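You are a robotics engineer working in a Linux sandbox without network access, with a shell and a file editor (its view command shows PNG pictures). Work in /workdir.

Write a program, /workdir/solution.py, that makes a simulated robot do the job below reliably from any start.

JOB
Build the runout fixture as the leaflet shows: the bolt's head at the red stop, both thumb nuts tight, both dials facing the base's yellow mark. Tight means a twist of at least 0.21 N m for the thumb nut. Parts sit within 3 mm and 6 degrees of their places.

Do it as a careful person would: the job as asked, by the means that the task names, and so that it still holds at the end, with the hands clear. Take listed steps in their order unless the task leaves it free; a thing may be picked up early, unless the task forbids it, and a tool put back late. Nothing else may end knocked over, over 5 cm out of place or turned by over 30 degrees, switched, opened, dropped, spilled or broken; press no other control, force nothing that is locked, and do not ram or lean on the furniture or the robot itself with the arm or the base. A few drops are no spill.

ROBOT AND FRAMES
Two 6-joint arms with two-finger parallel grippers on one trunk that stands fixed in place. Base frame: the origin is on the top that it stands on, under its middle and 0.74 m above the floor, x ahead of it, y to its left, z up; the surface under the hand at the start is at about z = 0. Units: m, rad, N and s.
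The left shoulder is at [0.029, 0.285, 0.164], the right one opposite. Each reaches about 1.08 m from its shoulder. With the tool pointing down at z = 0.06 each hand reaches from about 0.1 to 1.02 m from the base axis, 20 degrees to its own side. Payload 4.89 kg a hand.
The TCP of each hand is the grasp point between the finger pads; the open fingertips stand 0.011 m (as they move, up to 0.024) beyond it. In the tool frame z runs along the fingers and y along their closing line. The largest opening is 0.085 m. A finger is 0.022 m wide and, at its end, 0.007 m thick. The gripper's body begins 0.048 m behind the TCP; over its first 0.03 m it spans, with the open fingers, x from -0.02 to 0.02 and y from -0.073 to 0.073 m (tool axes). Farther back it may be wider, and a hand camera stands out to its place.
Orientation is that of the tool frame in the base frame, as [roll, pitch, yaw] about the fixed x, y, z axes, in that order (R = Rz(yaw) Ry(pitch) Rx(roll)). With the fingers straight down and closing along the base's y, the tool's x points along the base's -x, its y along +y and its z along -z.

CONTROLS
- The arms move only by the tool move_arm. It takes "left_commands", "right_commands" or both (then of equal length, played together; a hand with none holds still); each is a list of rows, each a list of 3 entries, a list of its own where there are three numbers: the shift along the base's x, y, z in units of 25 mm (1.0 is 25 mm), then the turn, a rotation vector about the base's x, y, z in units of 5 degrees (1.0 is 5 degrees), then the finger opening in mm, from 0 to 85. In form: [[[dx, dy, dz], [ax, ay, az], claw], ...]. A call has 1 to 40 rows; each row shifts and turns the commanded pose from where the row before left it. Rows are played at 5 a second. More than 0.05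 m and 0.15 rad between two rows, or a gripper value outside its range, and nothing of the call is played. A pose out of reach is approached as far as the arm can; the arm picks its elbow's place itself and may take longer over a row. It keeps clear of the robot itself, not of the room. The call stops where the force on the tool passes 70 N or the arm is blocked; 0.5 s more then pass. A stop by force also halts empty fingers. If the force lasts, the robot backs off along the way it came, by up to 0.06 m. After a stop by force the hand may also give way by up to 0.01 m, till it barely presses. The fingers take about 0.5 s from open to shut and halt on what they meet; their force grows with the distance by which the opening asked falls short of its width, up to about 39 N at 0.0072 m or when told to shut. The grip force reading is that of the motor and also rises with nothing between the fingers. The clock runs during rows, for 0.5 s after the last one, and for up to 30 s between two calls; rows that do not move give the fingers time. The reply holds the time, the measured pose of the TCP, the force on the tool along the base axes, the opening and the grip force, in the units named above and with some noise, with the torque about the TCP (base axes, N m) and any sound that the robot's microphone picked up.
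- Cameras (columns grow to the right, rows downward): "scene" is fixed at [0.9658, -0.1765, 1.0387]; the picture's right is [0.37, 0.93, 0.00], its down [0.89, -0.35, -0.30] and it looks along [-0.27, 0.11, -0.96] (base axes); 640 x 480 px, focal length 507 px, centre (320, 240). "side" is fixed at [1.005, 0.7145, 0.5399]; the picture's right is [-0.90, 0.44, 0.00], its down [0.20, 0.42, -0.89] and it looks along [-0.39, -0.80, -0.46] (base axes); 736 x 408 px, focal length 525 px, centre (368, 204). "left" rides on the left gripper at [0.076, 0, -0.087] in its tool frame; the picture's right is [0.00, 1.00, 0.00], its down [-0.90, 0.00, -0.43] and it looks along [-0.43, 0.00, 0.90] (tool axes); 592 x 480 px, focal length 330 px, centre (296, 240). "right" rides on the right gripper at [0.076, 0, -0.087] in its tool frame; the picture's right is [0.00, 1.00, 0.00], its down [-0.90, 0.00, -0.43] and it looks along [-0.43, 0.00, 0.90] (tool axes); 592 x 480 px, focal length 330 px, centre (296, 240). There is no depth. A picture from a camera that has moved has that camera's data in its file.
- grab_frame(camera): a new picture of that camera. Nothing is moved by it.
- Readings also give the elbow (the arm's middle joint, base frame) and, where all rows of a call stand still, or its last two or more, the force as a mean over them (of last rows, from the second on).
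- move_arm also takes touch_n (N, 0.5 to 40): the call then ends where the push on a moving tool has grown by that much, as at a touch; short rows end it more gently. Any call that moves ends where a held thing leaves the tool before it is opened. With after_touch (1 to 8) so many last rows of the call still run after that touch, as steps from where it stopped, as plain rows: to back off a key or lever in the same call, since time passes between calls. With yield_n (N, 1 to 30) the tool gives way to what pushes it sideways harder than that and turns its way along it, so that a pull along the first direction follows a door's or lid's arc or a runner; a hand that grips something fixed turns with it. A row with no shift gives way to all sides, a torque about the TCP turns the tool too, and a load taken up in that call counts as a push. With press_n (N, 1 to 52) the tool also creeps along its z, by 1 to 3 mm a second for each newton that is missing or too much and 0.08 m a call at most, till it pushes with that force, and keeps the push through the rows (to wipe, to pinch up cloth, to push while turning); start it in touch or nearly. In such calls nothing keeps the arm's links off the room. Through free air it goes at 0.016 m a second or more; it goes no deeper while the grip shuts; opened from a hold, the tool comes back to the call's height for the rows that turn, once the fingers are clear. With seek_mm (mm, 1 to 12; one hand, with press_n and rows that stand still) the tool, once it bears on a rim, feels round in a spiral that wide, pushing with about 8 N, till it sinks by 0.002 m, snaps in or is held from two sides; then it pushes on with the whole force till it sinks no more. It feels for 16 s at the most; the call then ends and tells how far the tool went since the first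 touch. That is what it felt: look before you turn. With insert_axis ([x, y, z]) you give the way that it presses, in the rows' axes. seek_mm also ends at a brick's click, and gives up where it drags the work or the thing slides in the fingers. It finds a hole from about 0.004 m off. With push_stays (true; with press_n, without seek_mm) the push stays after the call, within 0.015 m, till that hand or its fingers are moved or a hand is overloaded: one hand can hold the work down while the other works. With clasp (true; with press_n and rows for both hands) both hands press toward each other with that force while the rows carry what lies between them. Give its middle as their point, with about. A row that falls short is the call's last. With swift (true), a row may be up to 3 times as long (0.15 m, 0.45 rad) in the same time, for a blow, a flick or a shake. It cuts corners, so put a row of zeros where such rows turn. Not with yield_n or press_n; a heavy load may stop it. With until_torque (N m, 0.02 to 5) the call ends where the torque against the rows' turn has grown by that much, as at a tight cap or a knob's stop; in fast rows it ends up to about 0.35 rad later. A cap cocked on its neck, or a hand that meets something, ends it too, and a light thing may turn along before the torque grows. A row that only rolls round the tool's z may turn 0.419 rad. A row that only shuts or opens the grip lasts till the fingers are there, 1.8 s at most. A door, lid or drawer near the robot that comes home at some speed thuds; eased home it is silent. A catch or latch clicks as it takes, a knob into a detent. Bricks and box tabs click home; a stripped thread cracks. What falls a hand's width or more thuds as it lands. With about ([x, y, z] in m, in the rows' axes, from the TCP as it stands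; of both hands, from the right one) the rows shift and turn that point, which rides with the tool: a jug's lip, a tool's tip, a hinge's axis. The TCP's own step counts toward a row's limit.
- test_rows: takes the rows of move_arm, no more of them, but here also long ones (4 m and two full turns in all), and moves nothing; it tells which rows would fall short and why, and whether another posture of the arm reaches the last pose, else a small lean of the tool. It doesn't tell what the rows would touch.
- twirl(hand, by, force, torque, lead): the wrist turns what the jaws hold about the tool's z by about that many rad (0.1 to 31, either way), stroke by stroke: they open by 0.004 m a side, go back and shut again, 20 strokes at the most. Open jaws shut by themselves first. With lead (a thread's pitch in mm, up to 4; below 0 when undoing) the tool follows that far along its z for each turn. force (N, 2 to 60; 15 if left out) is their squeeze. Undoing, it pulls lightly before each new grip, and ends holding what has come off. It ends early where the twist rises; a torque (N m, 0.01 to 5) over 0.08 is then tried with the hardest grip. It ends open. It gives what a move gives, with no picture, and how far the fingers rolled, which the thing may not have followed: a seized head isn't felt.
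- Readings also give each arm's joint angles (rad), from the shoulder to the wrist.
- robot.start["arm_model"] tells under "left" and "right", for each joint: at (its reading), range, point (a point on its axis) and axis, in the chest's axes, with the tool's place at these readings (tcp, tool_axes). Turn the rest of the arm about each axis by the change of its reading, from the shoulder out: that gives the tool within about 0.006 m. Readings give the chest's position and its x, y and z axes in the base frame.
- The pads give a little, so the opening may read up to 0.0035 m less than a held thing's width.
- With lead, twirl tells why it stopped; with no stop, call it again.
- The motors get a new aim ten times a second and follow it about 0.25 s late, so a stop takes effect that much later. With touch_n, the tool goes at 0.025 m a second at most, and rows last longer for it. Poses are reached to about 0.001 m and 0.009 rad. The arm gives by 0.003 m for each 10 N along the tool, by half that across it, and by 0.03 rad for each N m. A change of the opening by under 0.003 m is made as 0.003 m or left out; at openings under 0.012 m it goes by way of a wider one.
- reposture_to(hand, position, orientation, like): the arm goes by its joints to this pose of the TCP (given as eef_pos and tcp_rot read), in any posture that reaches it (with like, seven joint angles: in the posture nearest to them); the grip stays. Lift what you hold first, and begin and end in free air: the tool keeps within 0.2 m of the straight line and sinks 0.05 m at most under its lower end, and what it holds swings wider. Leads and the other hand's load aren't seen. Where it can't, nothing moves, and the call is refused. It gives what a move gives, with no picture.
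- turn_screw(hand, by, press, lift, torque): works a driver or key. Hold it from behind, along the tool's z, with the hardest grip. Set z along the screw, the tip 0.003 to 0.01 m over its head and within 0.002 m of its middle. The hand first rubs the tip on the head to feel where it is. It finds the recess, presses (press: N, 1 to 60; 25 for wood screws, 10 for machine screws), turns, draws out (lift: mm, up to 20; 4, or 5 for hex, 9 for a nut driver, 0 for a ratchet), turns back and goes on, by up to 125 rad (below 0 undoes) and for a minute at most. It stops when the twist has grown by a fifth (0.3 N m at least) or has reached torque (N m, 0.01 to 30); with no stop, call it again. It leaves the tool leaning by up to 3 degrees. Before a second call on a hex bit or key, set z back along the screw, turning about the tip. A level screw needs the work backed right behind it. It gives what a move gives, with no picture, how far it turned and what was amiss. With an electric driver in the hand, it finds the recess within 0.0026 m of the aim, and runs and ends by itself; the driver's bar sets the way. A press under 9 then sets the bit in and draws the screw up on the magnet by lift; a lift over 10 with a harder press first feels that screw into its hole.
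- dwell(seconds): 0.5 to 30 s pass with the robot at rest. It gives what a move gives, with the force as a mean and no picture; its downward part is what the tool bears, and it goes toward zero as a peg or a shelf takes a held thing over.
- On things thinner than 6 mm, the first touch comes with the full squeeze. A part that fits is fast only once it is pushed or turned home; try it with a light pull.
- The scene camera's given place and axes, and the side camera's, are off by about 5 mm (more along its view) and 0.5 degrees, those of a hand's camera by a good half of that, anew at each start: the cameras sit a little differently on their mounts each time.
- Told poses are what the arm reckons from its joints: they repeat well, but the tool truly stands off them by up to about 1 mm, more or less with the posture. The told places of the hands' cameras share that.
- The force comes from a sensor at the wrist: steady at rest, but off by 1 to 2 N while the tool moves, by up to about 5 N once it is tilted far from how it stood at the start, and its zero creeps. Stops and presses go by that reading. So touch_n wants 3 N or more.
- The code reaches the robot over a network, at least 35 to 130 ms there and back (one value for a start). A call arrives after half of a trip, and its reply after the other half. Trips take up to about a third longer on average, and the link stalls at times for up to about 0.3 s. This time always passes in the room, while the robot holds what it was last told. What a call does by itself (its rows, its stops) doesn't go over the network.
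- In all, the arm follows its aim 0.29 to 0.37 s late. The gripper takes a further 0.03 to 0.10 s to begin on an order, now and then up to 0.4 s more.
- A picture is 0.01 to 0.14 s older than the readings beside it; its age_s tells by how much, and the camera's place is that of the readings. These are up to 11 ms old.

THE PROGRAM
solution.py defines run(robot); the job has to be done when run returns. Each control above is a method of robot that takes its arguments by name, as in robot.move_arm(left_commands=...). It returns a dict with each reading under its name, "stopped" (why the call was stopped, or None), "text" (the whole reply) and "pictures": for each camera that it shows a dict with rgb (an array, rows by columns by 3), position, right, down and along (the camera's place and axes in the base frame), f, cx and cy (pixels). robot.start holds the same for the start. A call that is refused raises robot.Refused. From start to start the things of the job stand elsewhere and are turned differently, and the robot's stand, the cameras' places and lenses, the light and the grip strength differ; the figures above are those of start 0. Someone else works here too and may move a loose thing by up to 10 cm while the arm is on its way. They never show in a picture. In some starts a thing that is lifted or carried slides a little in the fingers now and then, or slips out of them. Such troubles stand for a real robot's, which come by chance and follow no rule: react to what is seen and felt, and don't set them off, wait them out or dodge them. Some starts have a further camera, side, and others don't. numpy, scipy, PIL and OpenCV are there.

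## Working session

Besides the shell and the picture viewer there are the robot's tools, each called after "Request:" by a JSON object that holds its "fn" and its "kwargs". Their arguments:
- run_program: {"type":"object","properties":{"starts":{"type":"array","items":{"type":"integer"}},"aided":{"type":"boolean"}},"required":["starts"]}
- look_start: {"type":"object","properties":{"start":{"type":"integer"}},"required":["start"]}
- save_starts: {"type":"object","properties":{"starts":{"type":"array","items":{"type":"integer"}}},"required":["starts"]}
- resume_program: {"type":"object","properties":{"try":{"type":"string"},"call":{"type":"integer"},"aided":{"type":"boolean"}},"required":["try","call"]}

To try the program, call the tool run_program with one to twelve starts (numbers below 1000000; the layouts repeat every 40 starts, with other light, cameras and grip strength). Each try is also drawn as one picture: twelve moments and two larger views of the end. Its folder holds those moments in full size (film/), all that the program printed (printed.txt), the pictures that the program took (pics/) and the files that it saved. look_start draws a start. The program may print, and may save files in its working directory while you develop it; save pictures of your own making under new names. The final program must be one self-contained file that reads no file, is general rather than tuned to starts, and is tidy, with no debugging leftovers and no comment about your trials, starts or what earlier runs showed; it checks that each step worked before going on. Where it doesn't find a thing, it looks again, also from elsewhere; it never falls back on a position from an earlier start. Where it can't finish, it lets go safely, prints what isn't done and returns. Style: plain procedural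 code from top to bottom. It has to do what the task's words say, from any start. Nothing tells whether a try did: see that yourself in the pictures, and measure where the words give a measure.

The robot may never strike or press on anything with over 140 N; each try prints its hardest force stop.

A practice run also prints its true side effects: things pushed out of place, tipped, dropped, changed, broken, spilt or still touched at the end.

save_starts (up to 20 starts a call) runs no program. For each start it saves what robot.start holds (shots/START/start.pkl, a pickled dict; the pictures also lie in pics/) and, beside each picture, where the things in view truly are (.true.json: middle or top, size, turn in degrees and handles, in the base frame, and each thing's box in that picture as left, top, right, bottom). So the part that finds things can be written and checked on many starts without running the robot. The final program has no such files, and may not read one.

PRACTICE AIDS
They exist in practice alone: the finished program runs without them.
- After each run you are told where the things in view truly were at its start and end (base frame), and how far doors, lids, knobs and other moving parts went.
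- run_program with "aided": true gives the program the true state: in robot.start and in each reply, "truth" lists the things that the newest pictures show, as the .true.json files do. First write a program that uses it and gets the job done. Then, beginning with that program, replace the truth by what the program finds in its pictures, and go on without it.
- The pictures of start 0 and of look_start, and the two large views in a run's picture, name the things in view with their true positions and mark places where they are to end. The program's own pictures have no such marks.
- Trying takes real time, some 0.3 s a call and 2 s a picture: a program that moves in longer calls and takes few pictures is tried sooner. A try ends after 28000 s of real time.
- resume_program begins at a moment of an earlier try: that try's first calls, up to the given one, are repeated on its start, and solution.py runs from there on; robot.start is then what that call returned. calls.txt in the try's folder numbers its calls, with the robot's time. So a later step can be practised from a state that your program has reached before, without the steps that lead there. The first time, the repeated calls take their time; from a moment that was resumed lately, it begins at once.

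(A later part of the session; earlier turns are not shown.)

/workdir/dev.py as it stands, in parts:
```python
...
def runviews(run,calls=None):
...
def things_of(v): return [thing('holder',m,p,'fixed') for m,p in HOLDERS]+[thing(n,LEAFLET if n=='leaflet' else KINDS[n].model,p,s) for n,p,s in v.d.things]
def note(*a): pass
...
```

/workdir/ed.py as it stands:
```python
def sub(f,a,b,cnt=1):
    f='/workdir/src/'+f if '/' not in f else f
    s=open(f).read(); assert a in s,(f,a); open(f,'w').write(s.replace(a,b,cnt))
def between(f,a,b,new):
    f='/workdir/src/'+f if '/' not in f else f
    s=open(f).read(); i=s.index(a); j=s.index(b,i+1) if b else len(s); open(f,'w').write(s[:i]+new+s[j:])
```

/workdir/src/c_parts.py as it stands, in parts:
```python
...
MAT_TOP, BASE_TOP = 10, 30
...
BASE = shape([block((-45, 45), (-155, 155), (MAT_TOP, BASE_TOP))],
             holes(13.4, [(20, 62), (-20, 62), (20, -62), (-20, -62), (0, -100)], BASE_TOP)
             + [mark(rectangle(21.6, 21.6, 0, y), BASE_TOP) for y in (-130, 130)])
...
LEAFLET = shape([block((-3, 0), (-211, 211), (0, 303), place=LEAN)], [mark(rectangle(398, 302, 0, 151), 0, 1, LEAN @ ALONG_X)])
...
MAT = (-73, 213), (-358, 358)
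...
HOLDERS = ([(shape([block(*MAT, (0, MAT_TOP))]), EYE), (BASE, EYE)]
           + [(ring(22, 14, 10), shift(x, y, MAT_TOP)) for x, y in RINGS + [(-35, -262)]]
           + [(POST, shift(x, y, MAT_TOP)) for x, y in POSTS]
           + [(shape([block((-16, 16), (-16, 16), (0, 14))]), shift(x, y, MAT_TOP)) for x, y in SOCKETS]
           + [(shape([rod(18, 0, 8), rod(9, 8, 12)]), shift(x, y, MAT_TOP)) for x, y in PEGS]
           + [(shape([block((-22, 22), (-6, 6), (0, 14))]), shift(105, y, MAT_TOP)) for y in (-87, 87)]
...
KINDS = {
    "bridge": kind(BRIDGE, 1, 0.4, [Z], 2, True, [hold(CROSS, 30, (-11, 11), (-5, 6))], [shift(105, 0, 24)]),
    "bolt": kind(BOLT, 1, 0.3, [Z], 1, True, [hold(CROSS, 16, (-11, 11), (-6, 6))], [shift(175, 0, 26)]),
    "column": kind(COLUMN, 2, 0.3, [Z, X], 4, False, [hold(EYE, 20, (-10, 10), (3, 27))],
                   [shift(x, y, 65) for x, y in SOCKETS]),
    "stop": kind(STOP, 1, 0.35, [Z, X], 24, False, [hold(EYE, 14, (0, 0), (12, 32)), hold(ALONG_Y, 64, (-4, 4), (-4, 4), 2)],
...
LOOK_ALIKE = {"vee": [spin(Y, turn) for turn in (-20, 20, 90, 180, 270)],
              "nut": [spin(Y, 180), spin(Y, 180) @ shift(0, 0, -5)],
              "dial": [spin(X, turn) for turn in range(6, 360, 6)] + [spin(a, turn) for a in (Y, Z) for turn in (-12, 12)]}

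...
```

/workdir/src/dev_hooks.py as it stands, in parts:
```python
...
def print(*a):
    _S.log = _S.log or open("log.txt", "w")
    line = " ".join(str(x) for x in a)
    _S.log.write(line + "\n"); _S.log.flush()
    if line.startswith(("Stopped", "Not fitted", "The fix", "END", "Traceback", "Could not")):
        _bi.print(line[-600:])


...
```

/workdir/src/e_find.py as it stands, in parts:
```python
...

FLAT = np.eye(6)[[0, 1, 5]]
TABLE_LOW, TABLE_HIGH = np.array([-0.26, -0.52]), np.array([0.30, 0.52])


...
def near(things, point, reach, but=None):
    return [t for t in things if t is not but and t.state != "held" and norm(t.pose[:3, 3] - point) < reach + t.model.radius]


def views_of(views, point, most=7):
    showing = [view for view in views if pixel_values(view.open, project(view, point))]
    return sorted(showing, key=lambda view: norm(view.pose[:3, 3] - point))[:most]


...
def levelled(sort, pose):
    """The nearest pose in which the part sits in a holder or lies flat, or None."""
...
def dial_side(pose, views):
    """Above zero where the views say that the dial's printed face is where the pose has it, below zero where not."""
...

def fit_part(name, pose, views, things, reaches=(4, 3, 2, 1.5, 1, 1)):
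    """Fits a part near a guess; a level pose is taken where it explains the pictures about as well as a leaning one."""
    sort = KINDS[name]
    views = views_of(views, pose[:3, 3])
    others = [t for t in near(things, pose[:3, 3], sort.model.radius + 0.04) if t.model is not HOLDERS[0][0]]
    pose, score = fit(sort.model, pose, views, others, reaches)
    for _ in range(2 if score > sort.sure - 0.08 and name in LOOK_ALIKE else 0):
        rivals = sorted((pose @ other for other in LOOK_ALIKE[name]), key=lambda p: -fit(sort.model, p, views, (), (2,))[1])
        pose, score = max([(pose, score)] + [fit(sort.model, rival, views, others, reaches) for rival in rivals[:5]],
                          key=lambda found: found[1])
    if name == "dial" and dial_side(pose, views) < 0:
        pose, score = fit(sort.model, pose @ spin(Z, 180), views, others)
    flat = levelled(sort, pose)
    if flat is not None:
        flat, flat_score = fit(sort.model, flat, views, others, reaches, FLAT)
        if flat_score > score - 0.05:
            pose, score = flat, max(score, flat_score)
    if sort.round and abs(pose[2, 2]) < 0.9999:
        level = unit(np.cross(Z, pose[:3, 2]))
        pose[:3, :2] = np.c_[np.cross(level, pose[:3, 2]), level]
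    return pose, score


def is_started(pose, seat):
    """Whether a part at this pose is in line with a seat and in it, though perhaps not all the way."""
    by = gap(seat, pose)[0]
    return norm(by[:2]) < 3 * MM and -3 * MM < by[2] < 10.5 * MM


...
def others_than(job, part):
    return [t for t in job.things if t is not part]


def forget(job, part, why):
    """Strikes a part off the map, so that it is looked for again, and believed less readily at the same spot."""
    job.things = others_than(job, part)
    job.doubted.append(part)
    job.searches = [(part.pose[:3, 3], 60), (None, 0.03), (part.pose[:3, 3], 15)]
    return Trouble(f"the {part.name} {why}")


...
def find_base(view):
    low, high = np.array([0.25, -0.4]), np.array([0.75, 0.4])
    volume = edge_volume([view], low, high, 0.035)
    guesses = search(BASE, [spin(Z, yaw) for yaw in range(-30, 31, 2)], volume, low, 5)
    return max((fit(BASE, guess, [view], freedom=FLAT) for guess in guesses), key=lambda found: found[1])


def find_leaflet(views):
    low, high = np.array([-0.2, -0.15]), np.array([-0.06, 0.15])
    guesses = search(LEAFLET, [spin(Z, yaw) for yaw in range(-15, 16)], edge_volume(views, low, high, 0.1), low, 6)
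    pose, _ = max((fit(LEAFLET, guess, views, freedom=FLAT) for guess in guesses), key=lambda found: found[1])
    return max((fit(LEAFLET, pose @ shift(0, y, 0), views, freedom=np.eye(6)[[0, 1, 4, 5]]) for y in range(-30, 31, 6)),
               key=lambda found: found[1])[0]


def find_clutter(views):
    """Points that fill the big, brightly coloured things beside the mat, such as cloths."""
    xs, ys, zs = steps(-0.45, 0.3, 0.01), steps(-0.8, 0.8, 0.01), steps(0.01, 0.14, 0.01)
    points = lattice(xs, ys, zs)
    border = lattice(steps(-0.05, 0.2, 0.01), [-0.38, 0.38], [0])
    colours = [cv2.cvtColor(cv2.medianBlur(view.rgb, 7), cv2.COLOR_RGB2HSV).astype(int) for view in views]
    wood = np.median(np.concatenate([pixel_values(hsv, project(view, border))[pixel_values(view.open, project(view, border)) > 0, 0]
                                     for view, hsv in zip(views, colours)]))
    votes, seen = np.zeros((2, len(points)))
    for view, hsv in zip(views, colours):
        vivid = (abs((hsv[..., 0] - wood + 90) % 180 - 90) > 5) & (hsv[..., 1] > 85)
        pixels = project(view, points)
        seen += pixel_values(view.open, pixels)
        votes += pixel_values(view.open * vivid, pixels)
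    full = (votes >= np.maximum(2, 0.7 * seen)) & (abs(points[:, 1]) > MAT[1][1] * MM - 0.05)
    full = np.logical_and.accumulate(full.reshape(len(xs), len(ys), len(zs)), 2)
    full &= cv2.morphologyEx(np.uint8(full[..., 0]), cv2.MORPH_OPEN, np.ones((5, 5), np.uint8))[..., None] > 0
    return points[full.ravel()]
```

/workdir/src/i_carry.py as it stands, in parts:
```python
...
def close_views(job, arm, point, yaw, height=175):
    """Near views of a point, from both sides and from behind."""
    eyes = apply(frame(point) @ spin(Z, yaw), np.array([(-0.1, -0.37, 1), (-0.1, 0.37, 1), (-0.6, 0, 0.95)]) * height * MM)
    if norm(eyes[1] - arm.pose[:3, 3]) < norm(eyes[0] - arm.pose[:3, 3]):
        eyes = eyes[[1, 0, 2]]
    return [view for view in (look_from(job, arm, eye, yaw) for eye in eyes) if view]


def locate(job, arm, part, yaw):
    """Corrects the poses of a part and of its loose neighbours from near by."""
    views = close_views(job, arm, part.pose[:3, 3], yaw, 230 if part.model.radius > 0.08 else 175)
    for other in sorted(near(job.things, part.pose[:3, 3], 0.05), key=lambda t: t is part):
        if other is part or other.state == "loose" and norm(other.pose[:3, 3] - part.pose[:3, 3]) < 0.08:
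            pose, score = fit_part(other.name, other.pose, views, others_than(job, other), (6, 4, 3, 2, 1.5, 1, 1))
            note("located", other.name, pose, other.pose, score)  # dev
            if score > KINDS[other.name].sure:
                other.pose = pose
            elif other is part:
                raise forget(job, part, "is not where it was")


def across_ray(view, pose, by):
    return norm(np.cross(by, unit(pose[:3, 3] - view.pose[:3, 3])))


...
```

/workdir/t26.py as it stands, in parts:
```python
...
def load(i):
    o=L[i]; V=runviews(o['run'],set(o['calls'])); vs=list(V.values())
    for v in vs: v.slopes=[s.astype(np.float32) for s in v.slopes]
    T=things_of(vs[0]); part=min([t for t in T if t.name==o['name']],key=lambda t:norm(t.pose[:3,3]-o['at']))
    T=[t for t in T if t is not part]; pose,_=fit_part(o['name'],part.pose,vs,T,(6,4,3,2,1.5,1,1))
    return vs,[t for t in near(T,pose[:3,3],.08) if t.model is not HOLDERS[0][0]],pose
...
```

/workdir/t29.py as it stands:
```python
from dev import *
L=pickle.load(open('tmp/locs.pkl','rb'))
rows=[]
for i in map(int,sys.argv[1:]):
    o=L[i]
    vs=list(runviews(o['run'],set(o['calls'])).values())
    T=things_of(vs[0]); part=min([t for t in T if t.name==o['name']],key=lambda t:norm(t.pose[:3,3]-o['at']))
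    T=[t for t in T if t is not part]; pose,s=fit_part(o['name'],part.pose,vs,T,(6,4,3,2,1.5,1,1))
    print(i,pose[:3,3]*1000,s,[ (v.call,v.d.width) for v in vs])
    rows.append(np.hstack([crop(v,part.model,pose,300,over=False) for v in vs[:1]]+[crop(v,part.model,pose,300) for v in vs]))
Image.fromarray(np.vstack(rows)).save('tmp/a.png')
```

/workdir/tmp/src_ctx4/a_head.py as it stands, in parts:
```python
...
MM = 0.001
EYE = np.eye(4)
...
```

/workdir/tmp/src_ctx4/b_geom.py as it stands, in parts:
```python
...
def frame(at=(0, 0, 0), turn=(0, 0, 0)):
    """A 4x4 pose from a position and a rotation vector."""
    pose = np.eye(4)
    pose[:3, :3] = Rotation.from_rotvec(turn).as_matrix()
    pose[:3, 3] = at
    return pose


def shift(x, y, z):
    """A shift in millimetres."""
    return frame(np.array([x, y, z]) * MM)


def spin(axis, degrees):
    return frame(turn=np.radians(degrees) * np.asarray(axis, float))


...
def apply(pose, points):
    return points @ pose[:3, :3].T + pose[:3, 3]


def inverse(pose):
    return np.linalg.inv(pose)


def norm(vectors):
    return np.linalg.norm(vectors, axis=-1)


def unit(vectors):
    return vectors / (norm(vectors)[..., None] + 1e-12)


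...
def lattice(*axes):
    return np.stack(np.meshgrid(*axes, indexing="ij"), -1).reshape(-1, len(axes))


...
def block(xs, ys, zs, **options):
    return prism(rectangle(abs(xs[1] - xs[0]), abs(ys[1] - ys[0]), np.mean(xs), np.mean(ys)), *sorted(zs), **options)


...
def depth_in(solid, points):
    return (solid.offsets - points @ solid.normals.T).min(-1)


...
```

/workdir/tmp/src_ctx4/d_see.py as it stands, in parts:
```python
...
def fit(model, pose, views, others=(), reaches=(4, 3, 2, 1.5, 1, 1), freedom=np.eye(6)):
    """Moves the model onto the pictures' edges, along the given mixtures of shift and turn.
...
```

View /workdir/tmp/a.png

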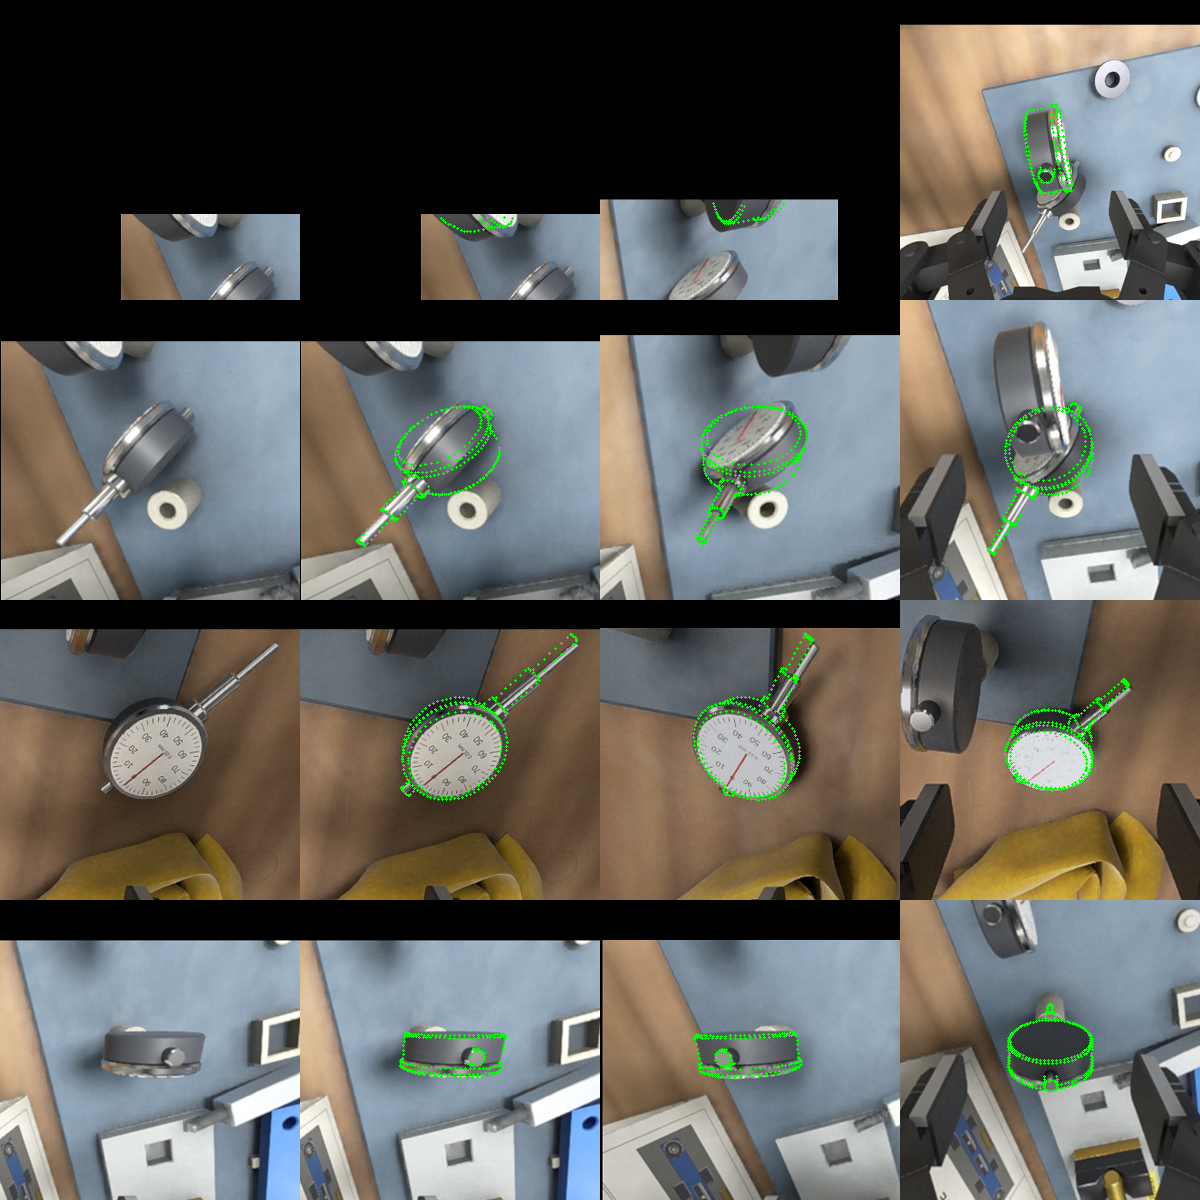

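```bash
cd /workdir && python - <<'E'
from ed import *
between('e_find.py','def fit_part(','def is_started(','''def best_fit(model, guesses, views, others=(), **options):
    return max((fit(model, guess, views, others, **options) for guess in guesses), key=lambda found: found[1])


def fit_part(name, pose, views, things, thorough=False):
    """Fits a part near a guess; a level pose is taken where it explains the pictures about as well as a leaning one."""
    sort = KINDS[name]
    views = views_of(views, pose[:3, 3])
    others = [t for t in near(things, pose[:3, 3], sort.model.radius + 0.04) if t.model is not HOLDERS[0][0]]
    pose, score = fit(sort.model, pose, views, others, (6,) * thorough + (4, 3, 2, 1.5, 1, 1))
    for _ in range(2 + 2 * thorough if score > sort.sure - 0.08 - 0.05 * thorough else 0):
        rivals = sorted((pose @ other for other in LOOK_ALIKE.get(name, ())), key=lambda p: -fit(sort.model, p, views, (), (2,))[1])
        rivals = rivals[:5] + [pose @ nudge for nudge in NUDGES if thorough]
        rival, rival_score = best_fit(sort.model, rivals, views, others) if rivals else (pose, 0)
        if rival_score < score + 0.003:
            break
        pose, score = rival, rival_score
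    if name == "dial" and dial_side(pose, views) < 0:
        pose, score = best_fit(sort.model, [pose @ spin(Z, 180) @ nudge for nudge in [EYE] + NUDGES * thorough], views, others)
    flat = levelled(sort, pose)
    if flat is not None:
        flat, flat_score = fit(sort.model, flat, views, others, freedom=FLAT)
        if flat_score > score - 0.05:
            pose, score = flat, max(score, flat_score)
    if sort.round and abs(pose[2, 2]) < 0.9999:
        level = unit(np.cross(Z, pose[:3, 2]))
        pose[:3, :2] = np.c_[np.cross(level, pose[:3, 2]), level]
    return pose, score


''')
sub('e_find.py','FLAT = np.eye(6)[[0, 1, 5]]\n','FLAT = np.eye(6)[[0, 1, 5]]\nNUDGES = [nudge for axis in (X, Y, Z, -X, -Y, -Z) for nudge in (frame(3 * MM * axis), spin(axis, 8), spin(axis, 24))]\n')
sub('e_find.py','return max((fit(BASE, guess, [view], freedom=FLAT) for guess in guesses), key=lambda found: found[1])','return best_fit(BASE, guesses, [view], freedom=FLAT)')
between('e_find.py','    pose, _ = max((fit(LEAFLET','def find_clutter','''    pose, _ = best_fit(LEAFLET, guesses, views, freedom=FLAT)
    return best_fit(LEAFLET, [pose @ shift(0, y, 0) for y in range(-30, 31, 6)], views, freedom=np.eye(6)[[0, 1, 4, 5]])[0]


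''')
sub('c_parts.py','''              "dial": [spin(X, turn)''','''              "column": [shift(0, 0, z) @ spin(Y, turn) for z in (-28, 0, 28) for turn in (0, 180)],
              "dial": [spin(X, turn)''')
between('i_carry.py','def locate(','def across_ray','''def locate(job, arm, part, yaw):
    """Corrects the poses of a part and of its loose neighbours from near by."""
    views = close_views(job, arm, part.pose[:3, 3], yaw, 230 if part.model.radius > 0.08 else 175)
    for other in sorted(near(job.things, part.pose[:3, 3], 0.05), key=lambda t: t is part):
        if other is part or other.state == "loose" and len(views_of(views, other.pose[:3, 3])) == 3:
            pose, score = fit_part(other.name, other.pose, views, others_than(job, other), thorough=other is part)
            note("located", other.name, pose, other.pose, score)  # dev
            if score > KINDS[other.name].sure:
                other.pose = pose
            elif other is part:
                raise forget(job, part, "is not where it was")


''')
E
sed -i 's/(6,4,3,2,1.5,1,1))/True)/' t28.py t29.py t26.py
cat > t30.py <<'E'
from dev import *
L=pickle.load(open('tmp/locs.pkl','rb'))
names=sys.argv[1].split(',')
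for i,o in enumerate(L):
    if o['name'] not in names and names!=['all']: continue
    vs=list(runviews(o['run'],set(o['calls'])).values())
    T=things_of(vs[0]); part=min([t for t in T if t.name==o['name']],key=lambda t:norm(t.pose[:3,3]-o['at']))
    T=[t for t in T if t is not part]; p0,s0=fit_part(o['name'],part.pose,vs,T); t=time.time(); pose,s=fit_part(o['name'],part.pose,vs,T,True)
    c=KINDS[o['name']].model.corners; mid=lambda p:apply(p,(c.min(0)+c.max(0))/2)
    tr=o['truth']; tl=lambda p:round(np.degrees(np.arccos(np.clip(p[2,2],-1,1))))
    bad=tr and (norm(mid(pose)-tr[0])>1.6*MM or min(abs(tl(pose)-tr[1]),abs(180-tl(pose)-tr[1]))>3)
    if abs(s-s0)>.015 or norm(mid(pose)-mid(p0))>.8*MM or bad or s<KINDS[o['name']].sure+.08:
        print(i,o['run'][4:],o['calls'][-1],o['name'],len(views_of(vs,pose[:3,3])),pose[:3,3]*1000,'s%.2f -> %.2f'%(s0,s),'low %.1f'%(apply(pose,c)[:,2].min()*1000),tr and ((mid(p0)-tr[0])*1000,(mid(pose)-tr[0])*1000,tl(p0),tl(pose),tr[1]),'%.1fs'%(time.time()-t),flush=True)
E
python t30.py all
```

```text
0 start0 83 column 1 [169.5 198.1  65. ] s0.53 -> 0.56 low 10.0 (array([-0.5,  1.1,  0. ]), array([-0.5,  1.1,  0. ]), 0, 0, 0) 0.6s
1 start0 83 dial 3 [230.7 201.7  15.4] s0.48 -> 0.48 low 0.2 (array([-0.4,  1.5,  0.6]), array([-0.3,  1.5,  0.6]), 102, 103, 102) 3.1s
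11 start0 206 dowel 3 [ -18.6 -380.2    5.9] s0.46 -> 0.47 low -0.1 (array([0.3, 0.8, 0. ]), array([ 0.4,  0.8, -0.1]), 90, 90, 90) 0.4s
24 start0 402 bolt 3 [176.1   0.2  26. ] s0.55 -> 0.56 low 14.1 (array([ 0.1,  0.2, -0. ]), array([ 0.1,  0.2, -0. ]), 0, 0, 90) 1.3s
26 start0 422 column 3 [ 99.  197.7  36.7] s0.51 -> 0.51 low -18.3 (array([ -1. ,   0.7, -28.3]), array([ -1. ,   0.7, -28.3]), 180, 180, 0) 1.9s
30 start0 509 washer 3 [169.3 266.5  20. ] s0.55 -> 0.55 low 18.0 (array([-0.8,  1.5,  0. ]), array([-0.7,  1.5,  0. ]), 0, 0, 0) 0.2s
31 start0 528 nut 3 [ 76.8 336.3  18. ] s0.53 -> 0.56 low 10.0 None 0.7s
36 start0 612 nut 3 [   0.9 -129.5  132.8] s0.52 -> 0.54 low 124.0 None 1.1s
37 start0 619 nut 3 [  0.4 130.9 132.9] s0.53 -> 0.55 low 124.2 None 1.2s
40 start4 83 dial 3 [-64.8 367.7  19. ] s0.51 -> 0.53 low 10.0 (array([ 1.5,  0.3, -0.2]), array([ 1.5,  0.3, -0.2]), 90, 90, 90) 4.2s
42 start4 103 dial 3 [-64.8 370.1  15.9] s0.28 -> 0.48 low -0.1 (array([ 1.6, -3.8, -1.2]), array([ 1. ,  0.2, -0.4]), 90, 104, 105) 5.4s
43 start4 120 dial 3 [ 52.9 314.   19. ] s0.44 -> 0.47 low 10.0 (array([-1. , -1.5, -0.2]), array([ 0.3, -0.5, -0.2]), 90, 90, 90) 3.6s
45 start4 146 dowel 3 [  68.  -102.2   27. ] s0.40 -> 0.42 low 10.0 (array([ 0.1, -0.2,  0. ]), array([ 0. , -0.2,  0. ]), 0, 0, 0) 0.5s
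52 start4 238 stop 1 [ -34.8 -261.9   42. ] s0.50 -> 0.52 low 10.0 (array([0.3, 0.2, 0. ]), array([0.2, 0.1, 0. ]), 0, 0, 0) 0.3s
59 start4 335 bolt 3 [175.5  -0.2  26. ] s0.53 -> 0.53 low 14.1 (array([-0.5, -0.2, -0. ]), array([-0.5, -0.2, -0. ]), 0, 0, 90) 0.6s
68 start4 454 nut 3 [138.  312.6  19. ] s0.50 -> 0.53 low 10.0 None 0.6s
75 start4 554 nut 3 [  2.1 130.3 130.5] s0.51 -> 0.55 low 121.4 None 1.1s
84 start2 146 dowel 3 [  84.  -215.3   27. ] s0.50 -> 0.52 low 10.0 (array([-0.1, -0.3,  0. ]), array([ 0. , -0.3,  0. ]), 0, 0, 0) 0.5s
87 start2 194 dowel 3 [ 234.5 -275.4    5.9] s0.55 -> 0.57 low -0.1 (array([-0.5, -0.5, -0. ]), array([-0.5, -0.4, -0.1]), 90, 90, 90) 0.4s
90 start2 254 riser 3 [ 119.  -367.7   13.9] s0.59 -> 0.61 low -0.7 (array([-0.2, -0.3,  0.2]), array([-0. , -0.7, -0.1]), 14, 15, 14) 0.7s
102 start8 101 washer 3 [ 99.9 264.5  20. ] s0.48 -> 0.50 low 18.0 (array([-0.1, -0.5,  0. ]), array([-0.1, -0.5,  0. ]), 0, 0, 0) 0.8s
115 start8 238 vee 3 [ 137.1 -254.8   22.3] s0.57 -> 0.57 low 7.9 (array([ 1.1,  0.2, -1.7]), array([ 1.1,  0.2, -1.7]), 1, 1, 0) 0.5s
123 start8 354 bolt 3 [175.6   0.1  26. ] s0.56 -> 0.56 low 14.1 (array([-0.4,  0.1, -0. ]), array([-0.4,  0.1, -0. ]), 0, 0, 90) 1.1s
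128 start8 428 bolt 2 [ 0.4 -6.7 67.1] s0.52 -> 0.52 low 55.1 (array([0.4, 0.3, 0.1]), array([0.4, 0.3, 0.1]), 5, 5, 90) 0.7s
129 start8 435 column 3 [   0.7 -130.3   72.9] s0.40 -> 0.41 low 17.8 (array([-0.5,  0.1, -0.2]), array([ 0.7, -0.3, -0.1]), 1, 0, 0) 1.8s
130 start8 441 bolt 3 [ 0.5 -7.  66.9] s0.55 -> 0.56 low 54.4 (array([ 0.6, -0.1, -0.1]), array([ 0.5, -0. , -0.1]), 4, 4, 90) 2.0s
131 start8 461 washer 2 [100.1 265.3  20. ] s0.44 -> 0.45 low 18.0 (array([0.1, 0.3, 0. ]), array([0.1, 0.3, 0. ]), 0, 0, 0) 0.4s
153 start8 876 dial 3 [-14.  227.3  81. ] s0.10 -> 0.11 low 14.0 None 1.1s
154 start8 896 dial 3 [-14.   28.5 103.8] s0.17 -> 0.18 low 68.9 None 5.0s
155 start8 964 dial 1 [-13.8 315.5  86.7] s0.35 -> 0.37 low 19.7 None 0.8s
156 start8 964 dial 3 [-17.9 256.1  35.7] s0.21 -> 0.43 low 9.2 (array([-0.1,  1.4, -1.2]), array([ 0.1,  0.4, -0.8]), 133, 131, 131) 4.7s
158 start8 1104 column 3 [ 78.1 157.4  27.9] s0.46 -> 0.48 low 8.4 (array([ 0. ,  0.4, -1. ]), array([ 1.1,  0.4, -1.1]), 80, 80, 80) 1.3s
161 start8 1164 washer 3 [170.6 265.1  20. ] s0.48 -> 0.50 low 16.4 (array([0.1, 0.2, 0. ]), array([0.6, 0.1, 0. ]), 0, 7, 0) 0.4s
163 start8 1182 washer 3 [134.5 318.1  11.8] s0.54 -> 0.55 low 8.0 (array([0.3, 0.2, 0. ]), array([ 0.5,  0.1, -0.2]), 0, 8, 0) 0.5s
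164 start8 1200 nut 3 [ 44.  347.8  16.6] s0.51 -> 0.53 low 7.3 None 0.7s
166 start8 1237 nut 3 [ -7.2 132.4 131.3] s0.21 -> 0.22 low 122.6 None 0.0s
171 start14 123 dial 3 [-21.4 313.8  83.8] s0.07 -> 0.09 low 17.0 None 0.0s
173 start14 162 nut 3 [ 75.3 337.6  18. ] s0.50 -> 0.51 low 10.0 None 0.8s
175 start14 184 dial 3 [-18.7 312.   76.7] s0.07 -> 0.10 low 13.1 None 0.7s
179 start14 241 dial 3 [-15.3 314.9  81. ] s0.26 -> 0.55 low 14.0 None 3.7s
195 start14 455 bolt 3 [175.6  -0.1  26. ] s0.51 -> 0.51 low 14.1 (array([-0.4, -0.1, -0. ]), array([-0.4, -0.1, -0. ]), 0, 0, 90) 0.5s
196 start14 475 column 3 [169.3 197.   65. ] s0.43 -> 0.45 low 10.0 (array([-0.5,  0. ,  0. ]), array([-0.7, -0. ,  0. ]), 0, 0, 0) 1.0s
201 start14 556 washer 3 [105.4 262.9  20.2] s0.46 -> 0.49 low 11.1 (array([-0.7, -0.4,  0.4]), array([-0.6, -0.1,  1.2]), 32, 35, 37) 0.4s
202 start14 582 washer 2 [140.3 214.9  10.9] s0.54 -> 0.54 low 6.6 (array([ 0.2, -0.1, -1.1]), array([ 0.3, -0.1, -1.1]), 10, 10, 0) 0.3s
203 start14 601 washer 2 [140.3 214.8  11.4] s0.55 -> 0.56 low 7.2 (array([ 0.4, -0.2, -0.7]), array([ 0.3, -0.2, -0.6]), 11, 10, 0) 0.3s
204 start14 620 washer 2 [140.4 214.8  11.1] s0.54 -> 0.55 low 6.4 (array([ 0.3, -0.1, -1. ]), array([ 0.4, -0.2, -0.9]), 12, 12, 0) 0.3s
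205 start14 639 washer 2 [140.5 214.9  10.6] s0.54 -> 0.54 low 6.0 (array([ 0.4, -0. , -1.4]), array([ 0.5, -0.1, -1.4]), 12, 12, 0) 0.3s
206 start14 658 washer 2 [140.4 214.9  11.1] s0.53 -> 0.54 low 7.6 (array([ 0.2, -0.1,  0. ]), array([ 0.4, -0.1, -0.9]), 0, 7, 0) 0.3s
208 start14 695 nut 3 [234.2 351.1   8. ] s0.50 -> 0.53 low 0.0 None 0.7s
209 start14 713 nut 3 [  0.1 130.  132.6] s0.16 -> 0.49 low 124.4 None 1.4s
213 start19 128 nut 3 [114.9 315.8  17. ] s0.53 -> 0.54 low 8.1 None 0.7s
229 start19 342 bolt 3 [175.8   0.3  26. ] s0.52 -> 0.52 low 14.1 (array([-0.2,  0.3, -0. ]), array([-0.2,  0.3, -0. ]), 0, 0, 90) 0.6s
243 start19 600 nut 3 [  0.4 130.  132.8] s0.50 -> 0.52 low 123.9 None 0.7s
```

```bash
cd /workdir && python - <<'E'
from ed import *
between('e_find.py','def fit_part(','def is_started(','''def fit_part(name, pose, views, things, thorough=False):
    """Fits a part near a guess. Poses that reach into the table or the mat count less, and a level pose is taken
    where it explains the pictures about as well as a leaning one."""
    sort, nudges = KINDS[name], NUDGES if thorough else []
    views = views_of(views, pose[:3, 3])
    others = [t for t in near(things, pose[:3, 3], sort.model.radius + 0.04) if t.model is not HOLDERS[0][0]]

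    def best(guesses, **options):
        fits = [fit(sort.model, guess, views, others, **options) for guess in guesses]
        return max(((p, s - np.clip(30 * (sunk(sort.model, p) - MM), 0, 0.15)) for p, s in fits), key=lambda found: found[1])

    pose, score = best([pose], reaches=(6,) * thorough + (4, 3, 2, 1.5, 1, 1))
    for _ in range(4 if thorough else 2 * (name in LOOK_ALIKE and score > sort.sure - 0.1)):
        rivals = sorted((pose @ other for other in LOOK_ALIKE.get(name, ())), key=lambda p: -fit(sort.model, p, views, (), (2,))[1])
        rival, rival_score = best(rivals[:5] + [pose @ nudge for nudge in nudges])
        if rival_score < score + 0.003:
            break
        pose, score = rival, rival_score
    if name == "dial" and dial_side(pose, views) < 0:
        pose, score = best([pose @ spin(Z, 180) @ nudge for nudge in [EYE] + nudges])
    flat = levelled(sort, pose)
    if flat is not None:
        flat, flat_score = best([shift(*by, 0) @ flat for by in lattice(*[(-1.5, 0, 1.5) if thorough else (0,)] * 2)], freedom=FLAT)
        if flat_score > score - 0.05:
            pose, score = flat, max(score, flat_score)
    if sort.round and abs(pose[2, 2]) < 0.9999:
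        level = unit(np.cross(Z, pose[:3, 2]))
        pose[:3, :2] = np.c_[np.cross(level, pose[:3, 2]), level]
    return pose, score


''')
sub('e_find.py','def best_fit(','''def sunk(model, pose):
    """How deep the model reaches into the table or the mat."""
    corners = apply(pose, model.corners)
    return max(-corners[:, 2].min(), depth_in(UNDER_MAT, corners).max())


def best_fit(''')
sub('e_find.py','NUDGES = ','UNDER_MAT = block(*MAT, (-100, MAT_TOP), pitch=999, skin=999)\nNUDGES = ')
E
python t30.py all
```

```text
0 start0 83 column 1 [169.5 198.1  65. ] s0.53 -> 0.56 low 10.0 (array([-0.5,  1.1,  0. ]), array([-0.5,  1.1,  0. ]), 0, 0, 0) 0.6s
1 start0 83 dial 3 [230.7 201.7  15.4] s0.48 -> 0.48 low 0.2 (array([-0.4,  1.5,  0.6]), array([-0.3,  1.5,  0.6]), 102, 103, 102) 2.3s
11 start0 206 dowel 3 [ -18.6 -380.2    5.9] s0.46 -> 0.47 low -0.1 (array([0.3, 0.8, 0. ]), array([ 0.4,  0.8, -0.1]), 90, 90, 90) 0.4s
13 start0 248 stop 1 [ -35.  -261.5   42. ] s0.61 -> 0.63 low 10.0 (array([0.1, 0.5, 0. ]), array([0. , 0.5, 0. ]), 0, 0, 0) 0.2s
24 start0 402 bolt 3 [176.1   0.2  26. ] s0.55 -> 0.56 low 14.1 (array([ 0.1,  0.2, -0. ]), array([ 0.1,  0.2, -0. ]), 0, 0, 90) 1.0s
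30 start0 509 washer 3 [169.3 266.5  20. ] s0.55 -> 0.55 low 18.0 (array([-0.8,  1.5,  0. ]), array([-0.7,  1.5,  0. ]), 0, 0, 0) 0.2s
31 start0 528 nut 3 [ 76.8 336.3  18. ] s0.53 -> 0.56 low 10.0 None 0.6s
36 start0 612 nut 3 [   0.9 -129.5  132.8] s0.52 -> 0.54 low 124.0 None 0.8s
37 start0 619 nut 3 [  0.4 130.9 132.9] s0.53 -> 0.55 low 124.2 None 1.0s
40 start4 83 dial 3 [-64.8 367.7  19. ] s0.51 -> 0.53 low 10.0 (array([ 4.3, -1.1, -0.2]), array([ 1.8,  0.1, -0.2]), 90, 90, 90) 3.2s
42 start4 103 dial 3 [-64.8 370.1  15.9] s0.27 -> 0.48 low -0.1 (array([ 3.6, -4. , -1.2]), array([ 1. ,  0.2, -0.4]), 90, 104, 105) 4.2s
43 start4 120 dial 3 [ 52.9 314.   19. ] s0.44 -> 0.47 low 10.0 (array([-1. , -1.5, -0.2]), array([ 0.3, -0.5, -0.2]), 90, 90, 90) 3.0s
45 start4 146 dowel 3 [  68.  -102.2   27. ] s0.40 -> 0.42 low 10.0 (array([ 0.1, -0.2,  0. ]), array([ 0. , -0.2,  0. ]), 0, 0, 0) 0.5s
52 start4 238 stop 1 [ -34.8 -262.    42. ] s0.50 -> 0.52 low 10.0 (array([0.3, 0.2, 0. ]), array([0.2, 0. , 0. ]), 0, 0, 0) 0.3s
59 start4 335 bolt 3 [175.5  -0.2  26. ] s0.53 -> 0.53 low 14.1 (array([-0.5, -0.2, -0. ]), array([-0.5, -0.2, -0. ]), 0, 0, 90) 0.6s
66 start4 435 nut 3 [138.4 312.3  18. ] s0.46 -> 0.49 low 10.0 None 0.5s
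68 start4 454 nut 3 [138.  312.6  19. ] s0.50 -> 0.53 low 10.0 None 0.5s
75 start4 554 nut 3 [  2.1 130.3 130.5] s0.51 -> 0.55 low 121.4 None 1.0s
84 start2 146 dowel 3 [  84.  -215.3   27. ] s0.50 -> 0.52 low 10.0 (array([-0.1, -0.3,  0. ]), array([ 0. , -0.3,  0. ]), 0, 0, 0) 0.5s
87 start2 194 dowel 3 [ 234.5 -275.4    5.9] s0.55 -> 0.57 low -0.1 (array([-0.5, -0.5, -0. ]), array([-0.5, -0.4, -0.1]), 90, 90, 90) 0.4s
90 start2 254 riser 3 [ 119.  -367.7   13.9] s0.59 -> 0.61 low -0.7 (array([-0.2, -0.3,  0.2]), array([-0. , -0.7, -0.1]), 14, 15, 14) 0.7s
102 start8 101 washer 3 [ 99.9 264.5  20. ] s0.48 -> 0.50 low 18.0 (array([-0.1, -0.5,  0. ]), array([-0.1, -0.5,  0. ]), 0, 0, 0) 0.7s
123 start8 354 bolt 3 [175.6   0.1  26. ] s0.56 -> 0.56 low 14.1 (array([-0.4,  0.1, -0. ]), array([-0.4,  0.1, -0. ]), 0, 0, 90) 1.1s
128 start8 428 bolt 2 [ 0.4 -6.7 67.1] s0.52 -> 0.52 low 55.1 (array([0.4, 0.3, 0.1]), array([0.4, 0.3, 0.1]), 5, 5, 90) 0.6s
129 start8 435 column 3 [   0.7 -130.3   72.9] s0.40 -> 0.41 low 17.8 (array([-0.5,  0.1, -0.2]), array([ 0.7, -0.3, -0.1]), 1, 0, 0) 1.7s
130 start8 441 bolt 3 [ 0.5 -7.  66.9] s0.55 -> 0.56 low 54.4 (array([ 0.6, -0.1, -0.1]), array([ 0.5, -0. , -0.1]), 4, 4, 90) 1.8s
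131 start8 461 washer 2 [100.2 265.3  20. ] s0.44 -> 0.45 low 18.0 (array([0.1, 0.3, 0. ]), array([0.2, 0.3, 0. ]), 0, 0, 0) 0.4s
153 start8 876 dial 3 [-14.5 221.2  75.7] s0.10 -> 0.13 low 21.7 None 7.1s
154 start8 896 dial 3 [-14.   28.5 103.8] s0.17 -> 0.18 low 68.9 None 4.5s
155 start8 964 dial 1 [-13.8 315.5  86.7] s0.35 -> 0.37 low 19.7 None 0.8s
156 start8 964 dial 3 [-17.9 256.1  35.7] s0.19 -> 0.43 low 9.2 (array([0.5, 0.9, 0.4]), array([ 0.1,  0.4, -0.8]), 132, 131, 131) 4.7s
166 start8 1237 nut 3 [ -4.4 132.4 128.9] s0.21 -> 0.27 low 118.3 None 0.9s
171 start14 123 dial 3 [-22.2 314.   83.8] s0.07 -> 0.14 low 23.4 None 3.1s
173 start14 162 nut 3 [ 75.3 337.6  18. ] s0.50 -> 0.51 low 10.0 None 1.2s
175 start14 184 dial 3 [-15.7 316.6  81.5] s0.07 -> 0.11 low 48.6 None 5.2s
179 start14 241 dial 3 [-15.3 314.9  81. ] s0.26 -> 0.55 low 14.0 None 4.9s
195 start14 455 bolt 3 [175.6  -0.1  26. ] s0.51 -> 0.51 low 14.1 (array([-0.4, -0.1, -0. ]), array([-0.4, -0.1, -0. ]), 0, 0, 90) 0.9s
196 start14 475 column 3 [169.3 197.   65. ] s0.42 -> 0.44 low 10.0 (array([-0.5,  0. ,  0. ]), array([-0.7, -0. ,  0. ]), 0, 0, 0) 1.6s
201 start14 556 washer 3 [105.4 262.9  20.2] s0.46 -> 0.49 low 11.1 (array([-0.7, -0.4,  0.4]), array([-0.6, -0.1,  1.2]), 32, 35, 37) 0.5s
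203 start14 601 washer 2 [140.  214.8  12. ] s0.49 -> 0.50 low 10.0 (array([-0.1, -0.2,  0. ]), array([ 0. , -0.2,  0. ]), 0, 0, 0) 0.5s
208 start14 695 nut 3 [234.1 351.1   8. ] s0.50 -> 0.53 low 0.0 None 1.0s
209 start14 713 nut 3 [  0.1 130.  132.6] s0.16 -> 0.49 low 124.4 None 1.9s
229 start19 342 bolt 3 [175.8   0.3  26. ] s0.52 -> 0.52 low 14.1 (array([-0.2,  0.3, -0. ]), array([-0.2,  0.3, -0. ]), 0, 0, 90) 0.9s
243 start19 600 nut 3 [  0.4 130.  132.8] s0.50 -> 0.52 low 123.9 None 1.0s
```

```bash
cd /workdir && python - <<'E'
from ed import *
sub('e_find.py','''def best_fit(''','''def may_lean(model, pose, others):
    """Whether the model is at the mat's edge or touches one of the other things."""
    points = apply(pose, model.skin[::5])
    inland = depth_in(UNDER_MAT, points * [1, 1, 0] - 0.05 * Z)
    return (inland.min() < 2 * MM and inland.max() > -2 * MM
            or any(depth_in(solid, apply(inverse(t.pose), points)).max() > -2.5 * MM for t in others for solid in t.model.solids))


def best_fit(''')
sub('e_find.py','if flat_score > score - 0.05:','if flat_score > score - (0.05 if may_lean(sort.model, pose, others) else 0.12):')
E
cat > t31.py <<'E'
from dev import *
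ims=[]
for run in sys.argv[1:]:
    V=runviews(run,lambda d:d['load']=='dial' and d['width']>40)
    for c,v in V.items():
        im=cv2.resize(v.rgb[60:440,106:486],(240,240)); cv2.putText(im,f'{run[4:]} {c}',(3,14),0,.45,(255,255,0),1); ims.append(im)
ims=ims[:35]
ims+=[ims[0]*0]*(-len(ims)%7)
Image.fromarray(np.vstack([np.hstack(ims[i:i+7]) for i in range(0,len(ims),7)])).save('tmp/a.png')
E
python t31.py 019_start14 019_start0 019_start4 019_start2 019_start19
```

```text
(no output)
```

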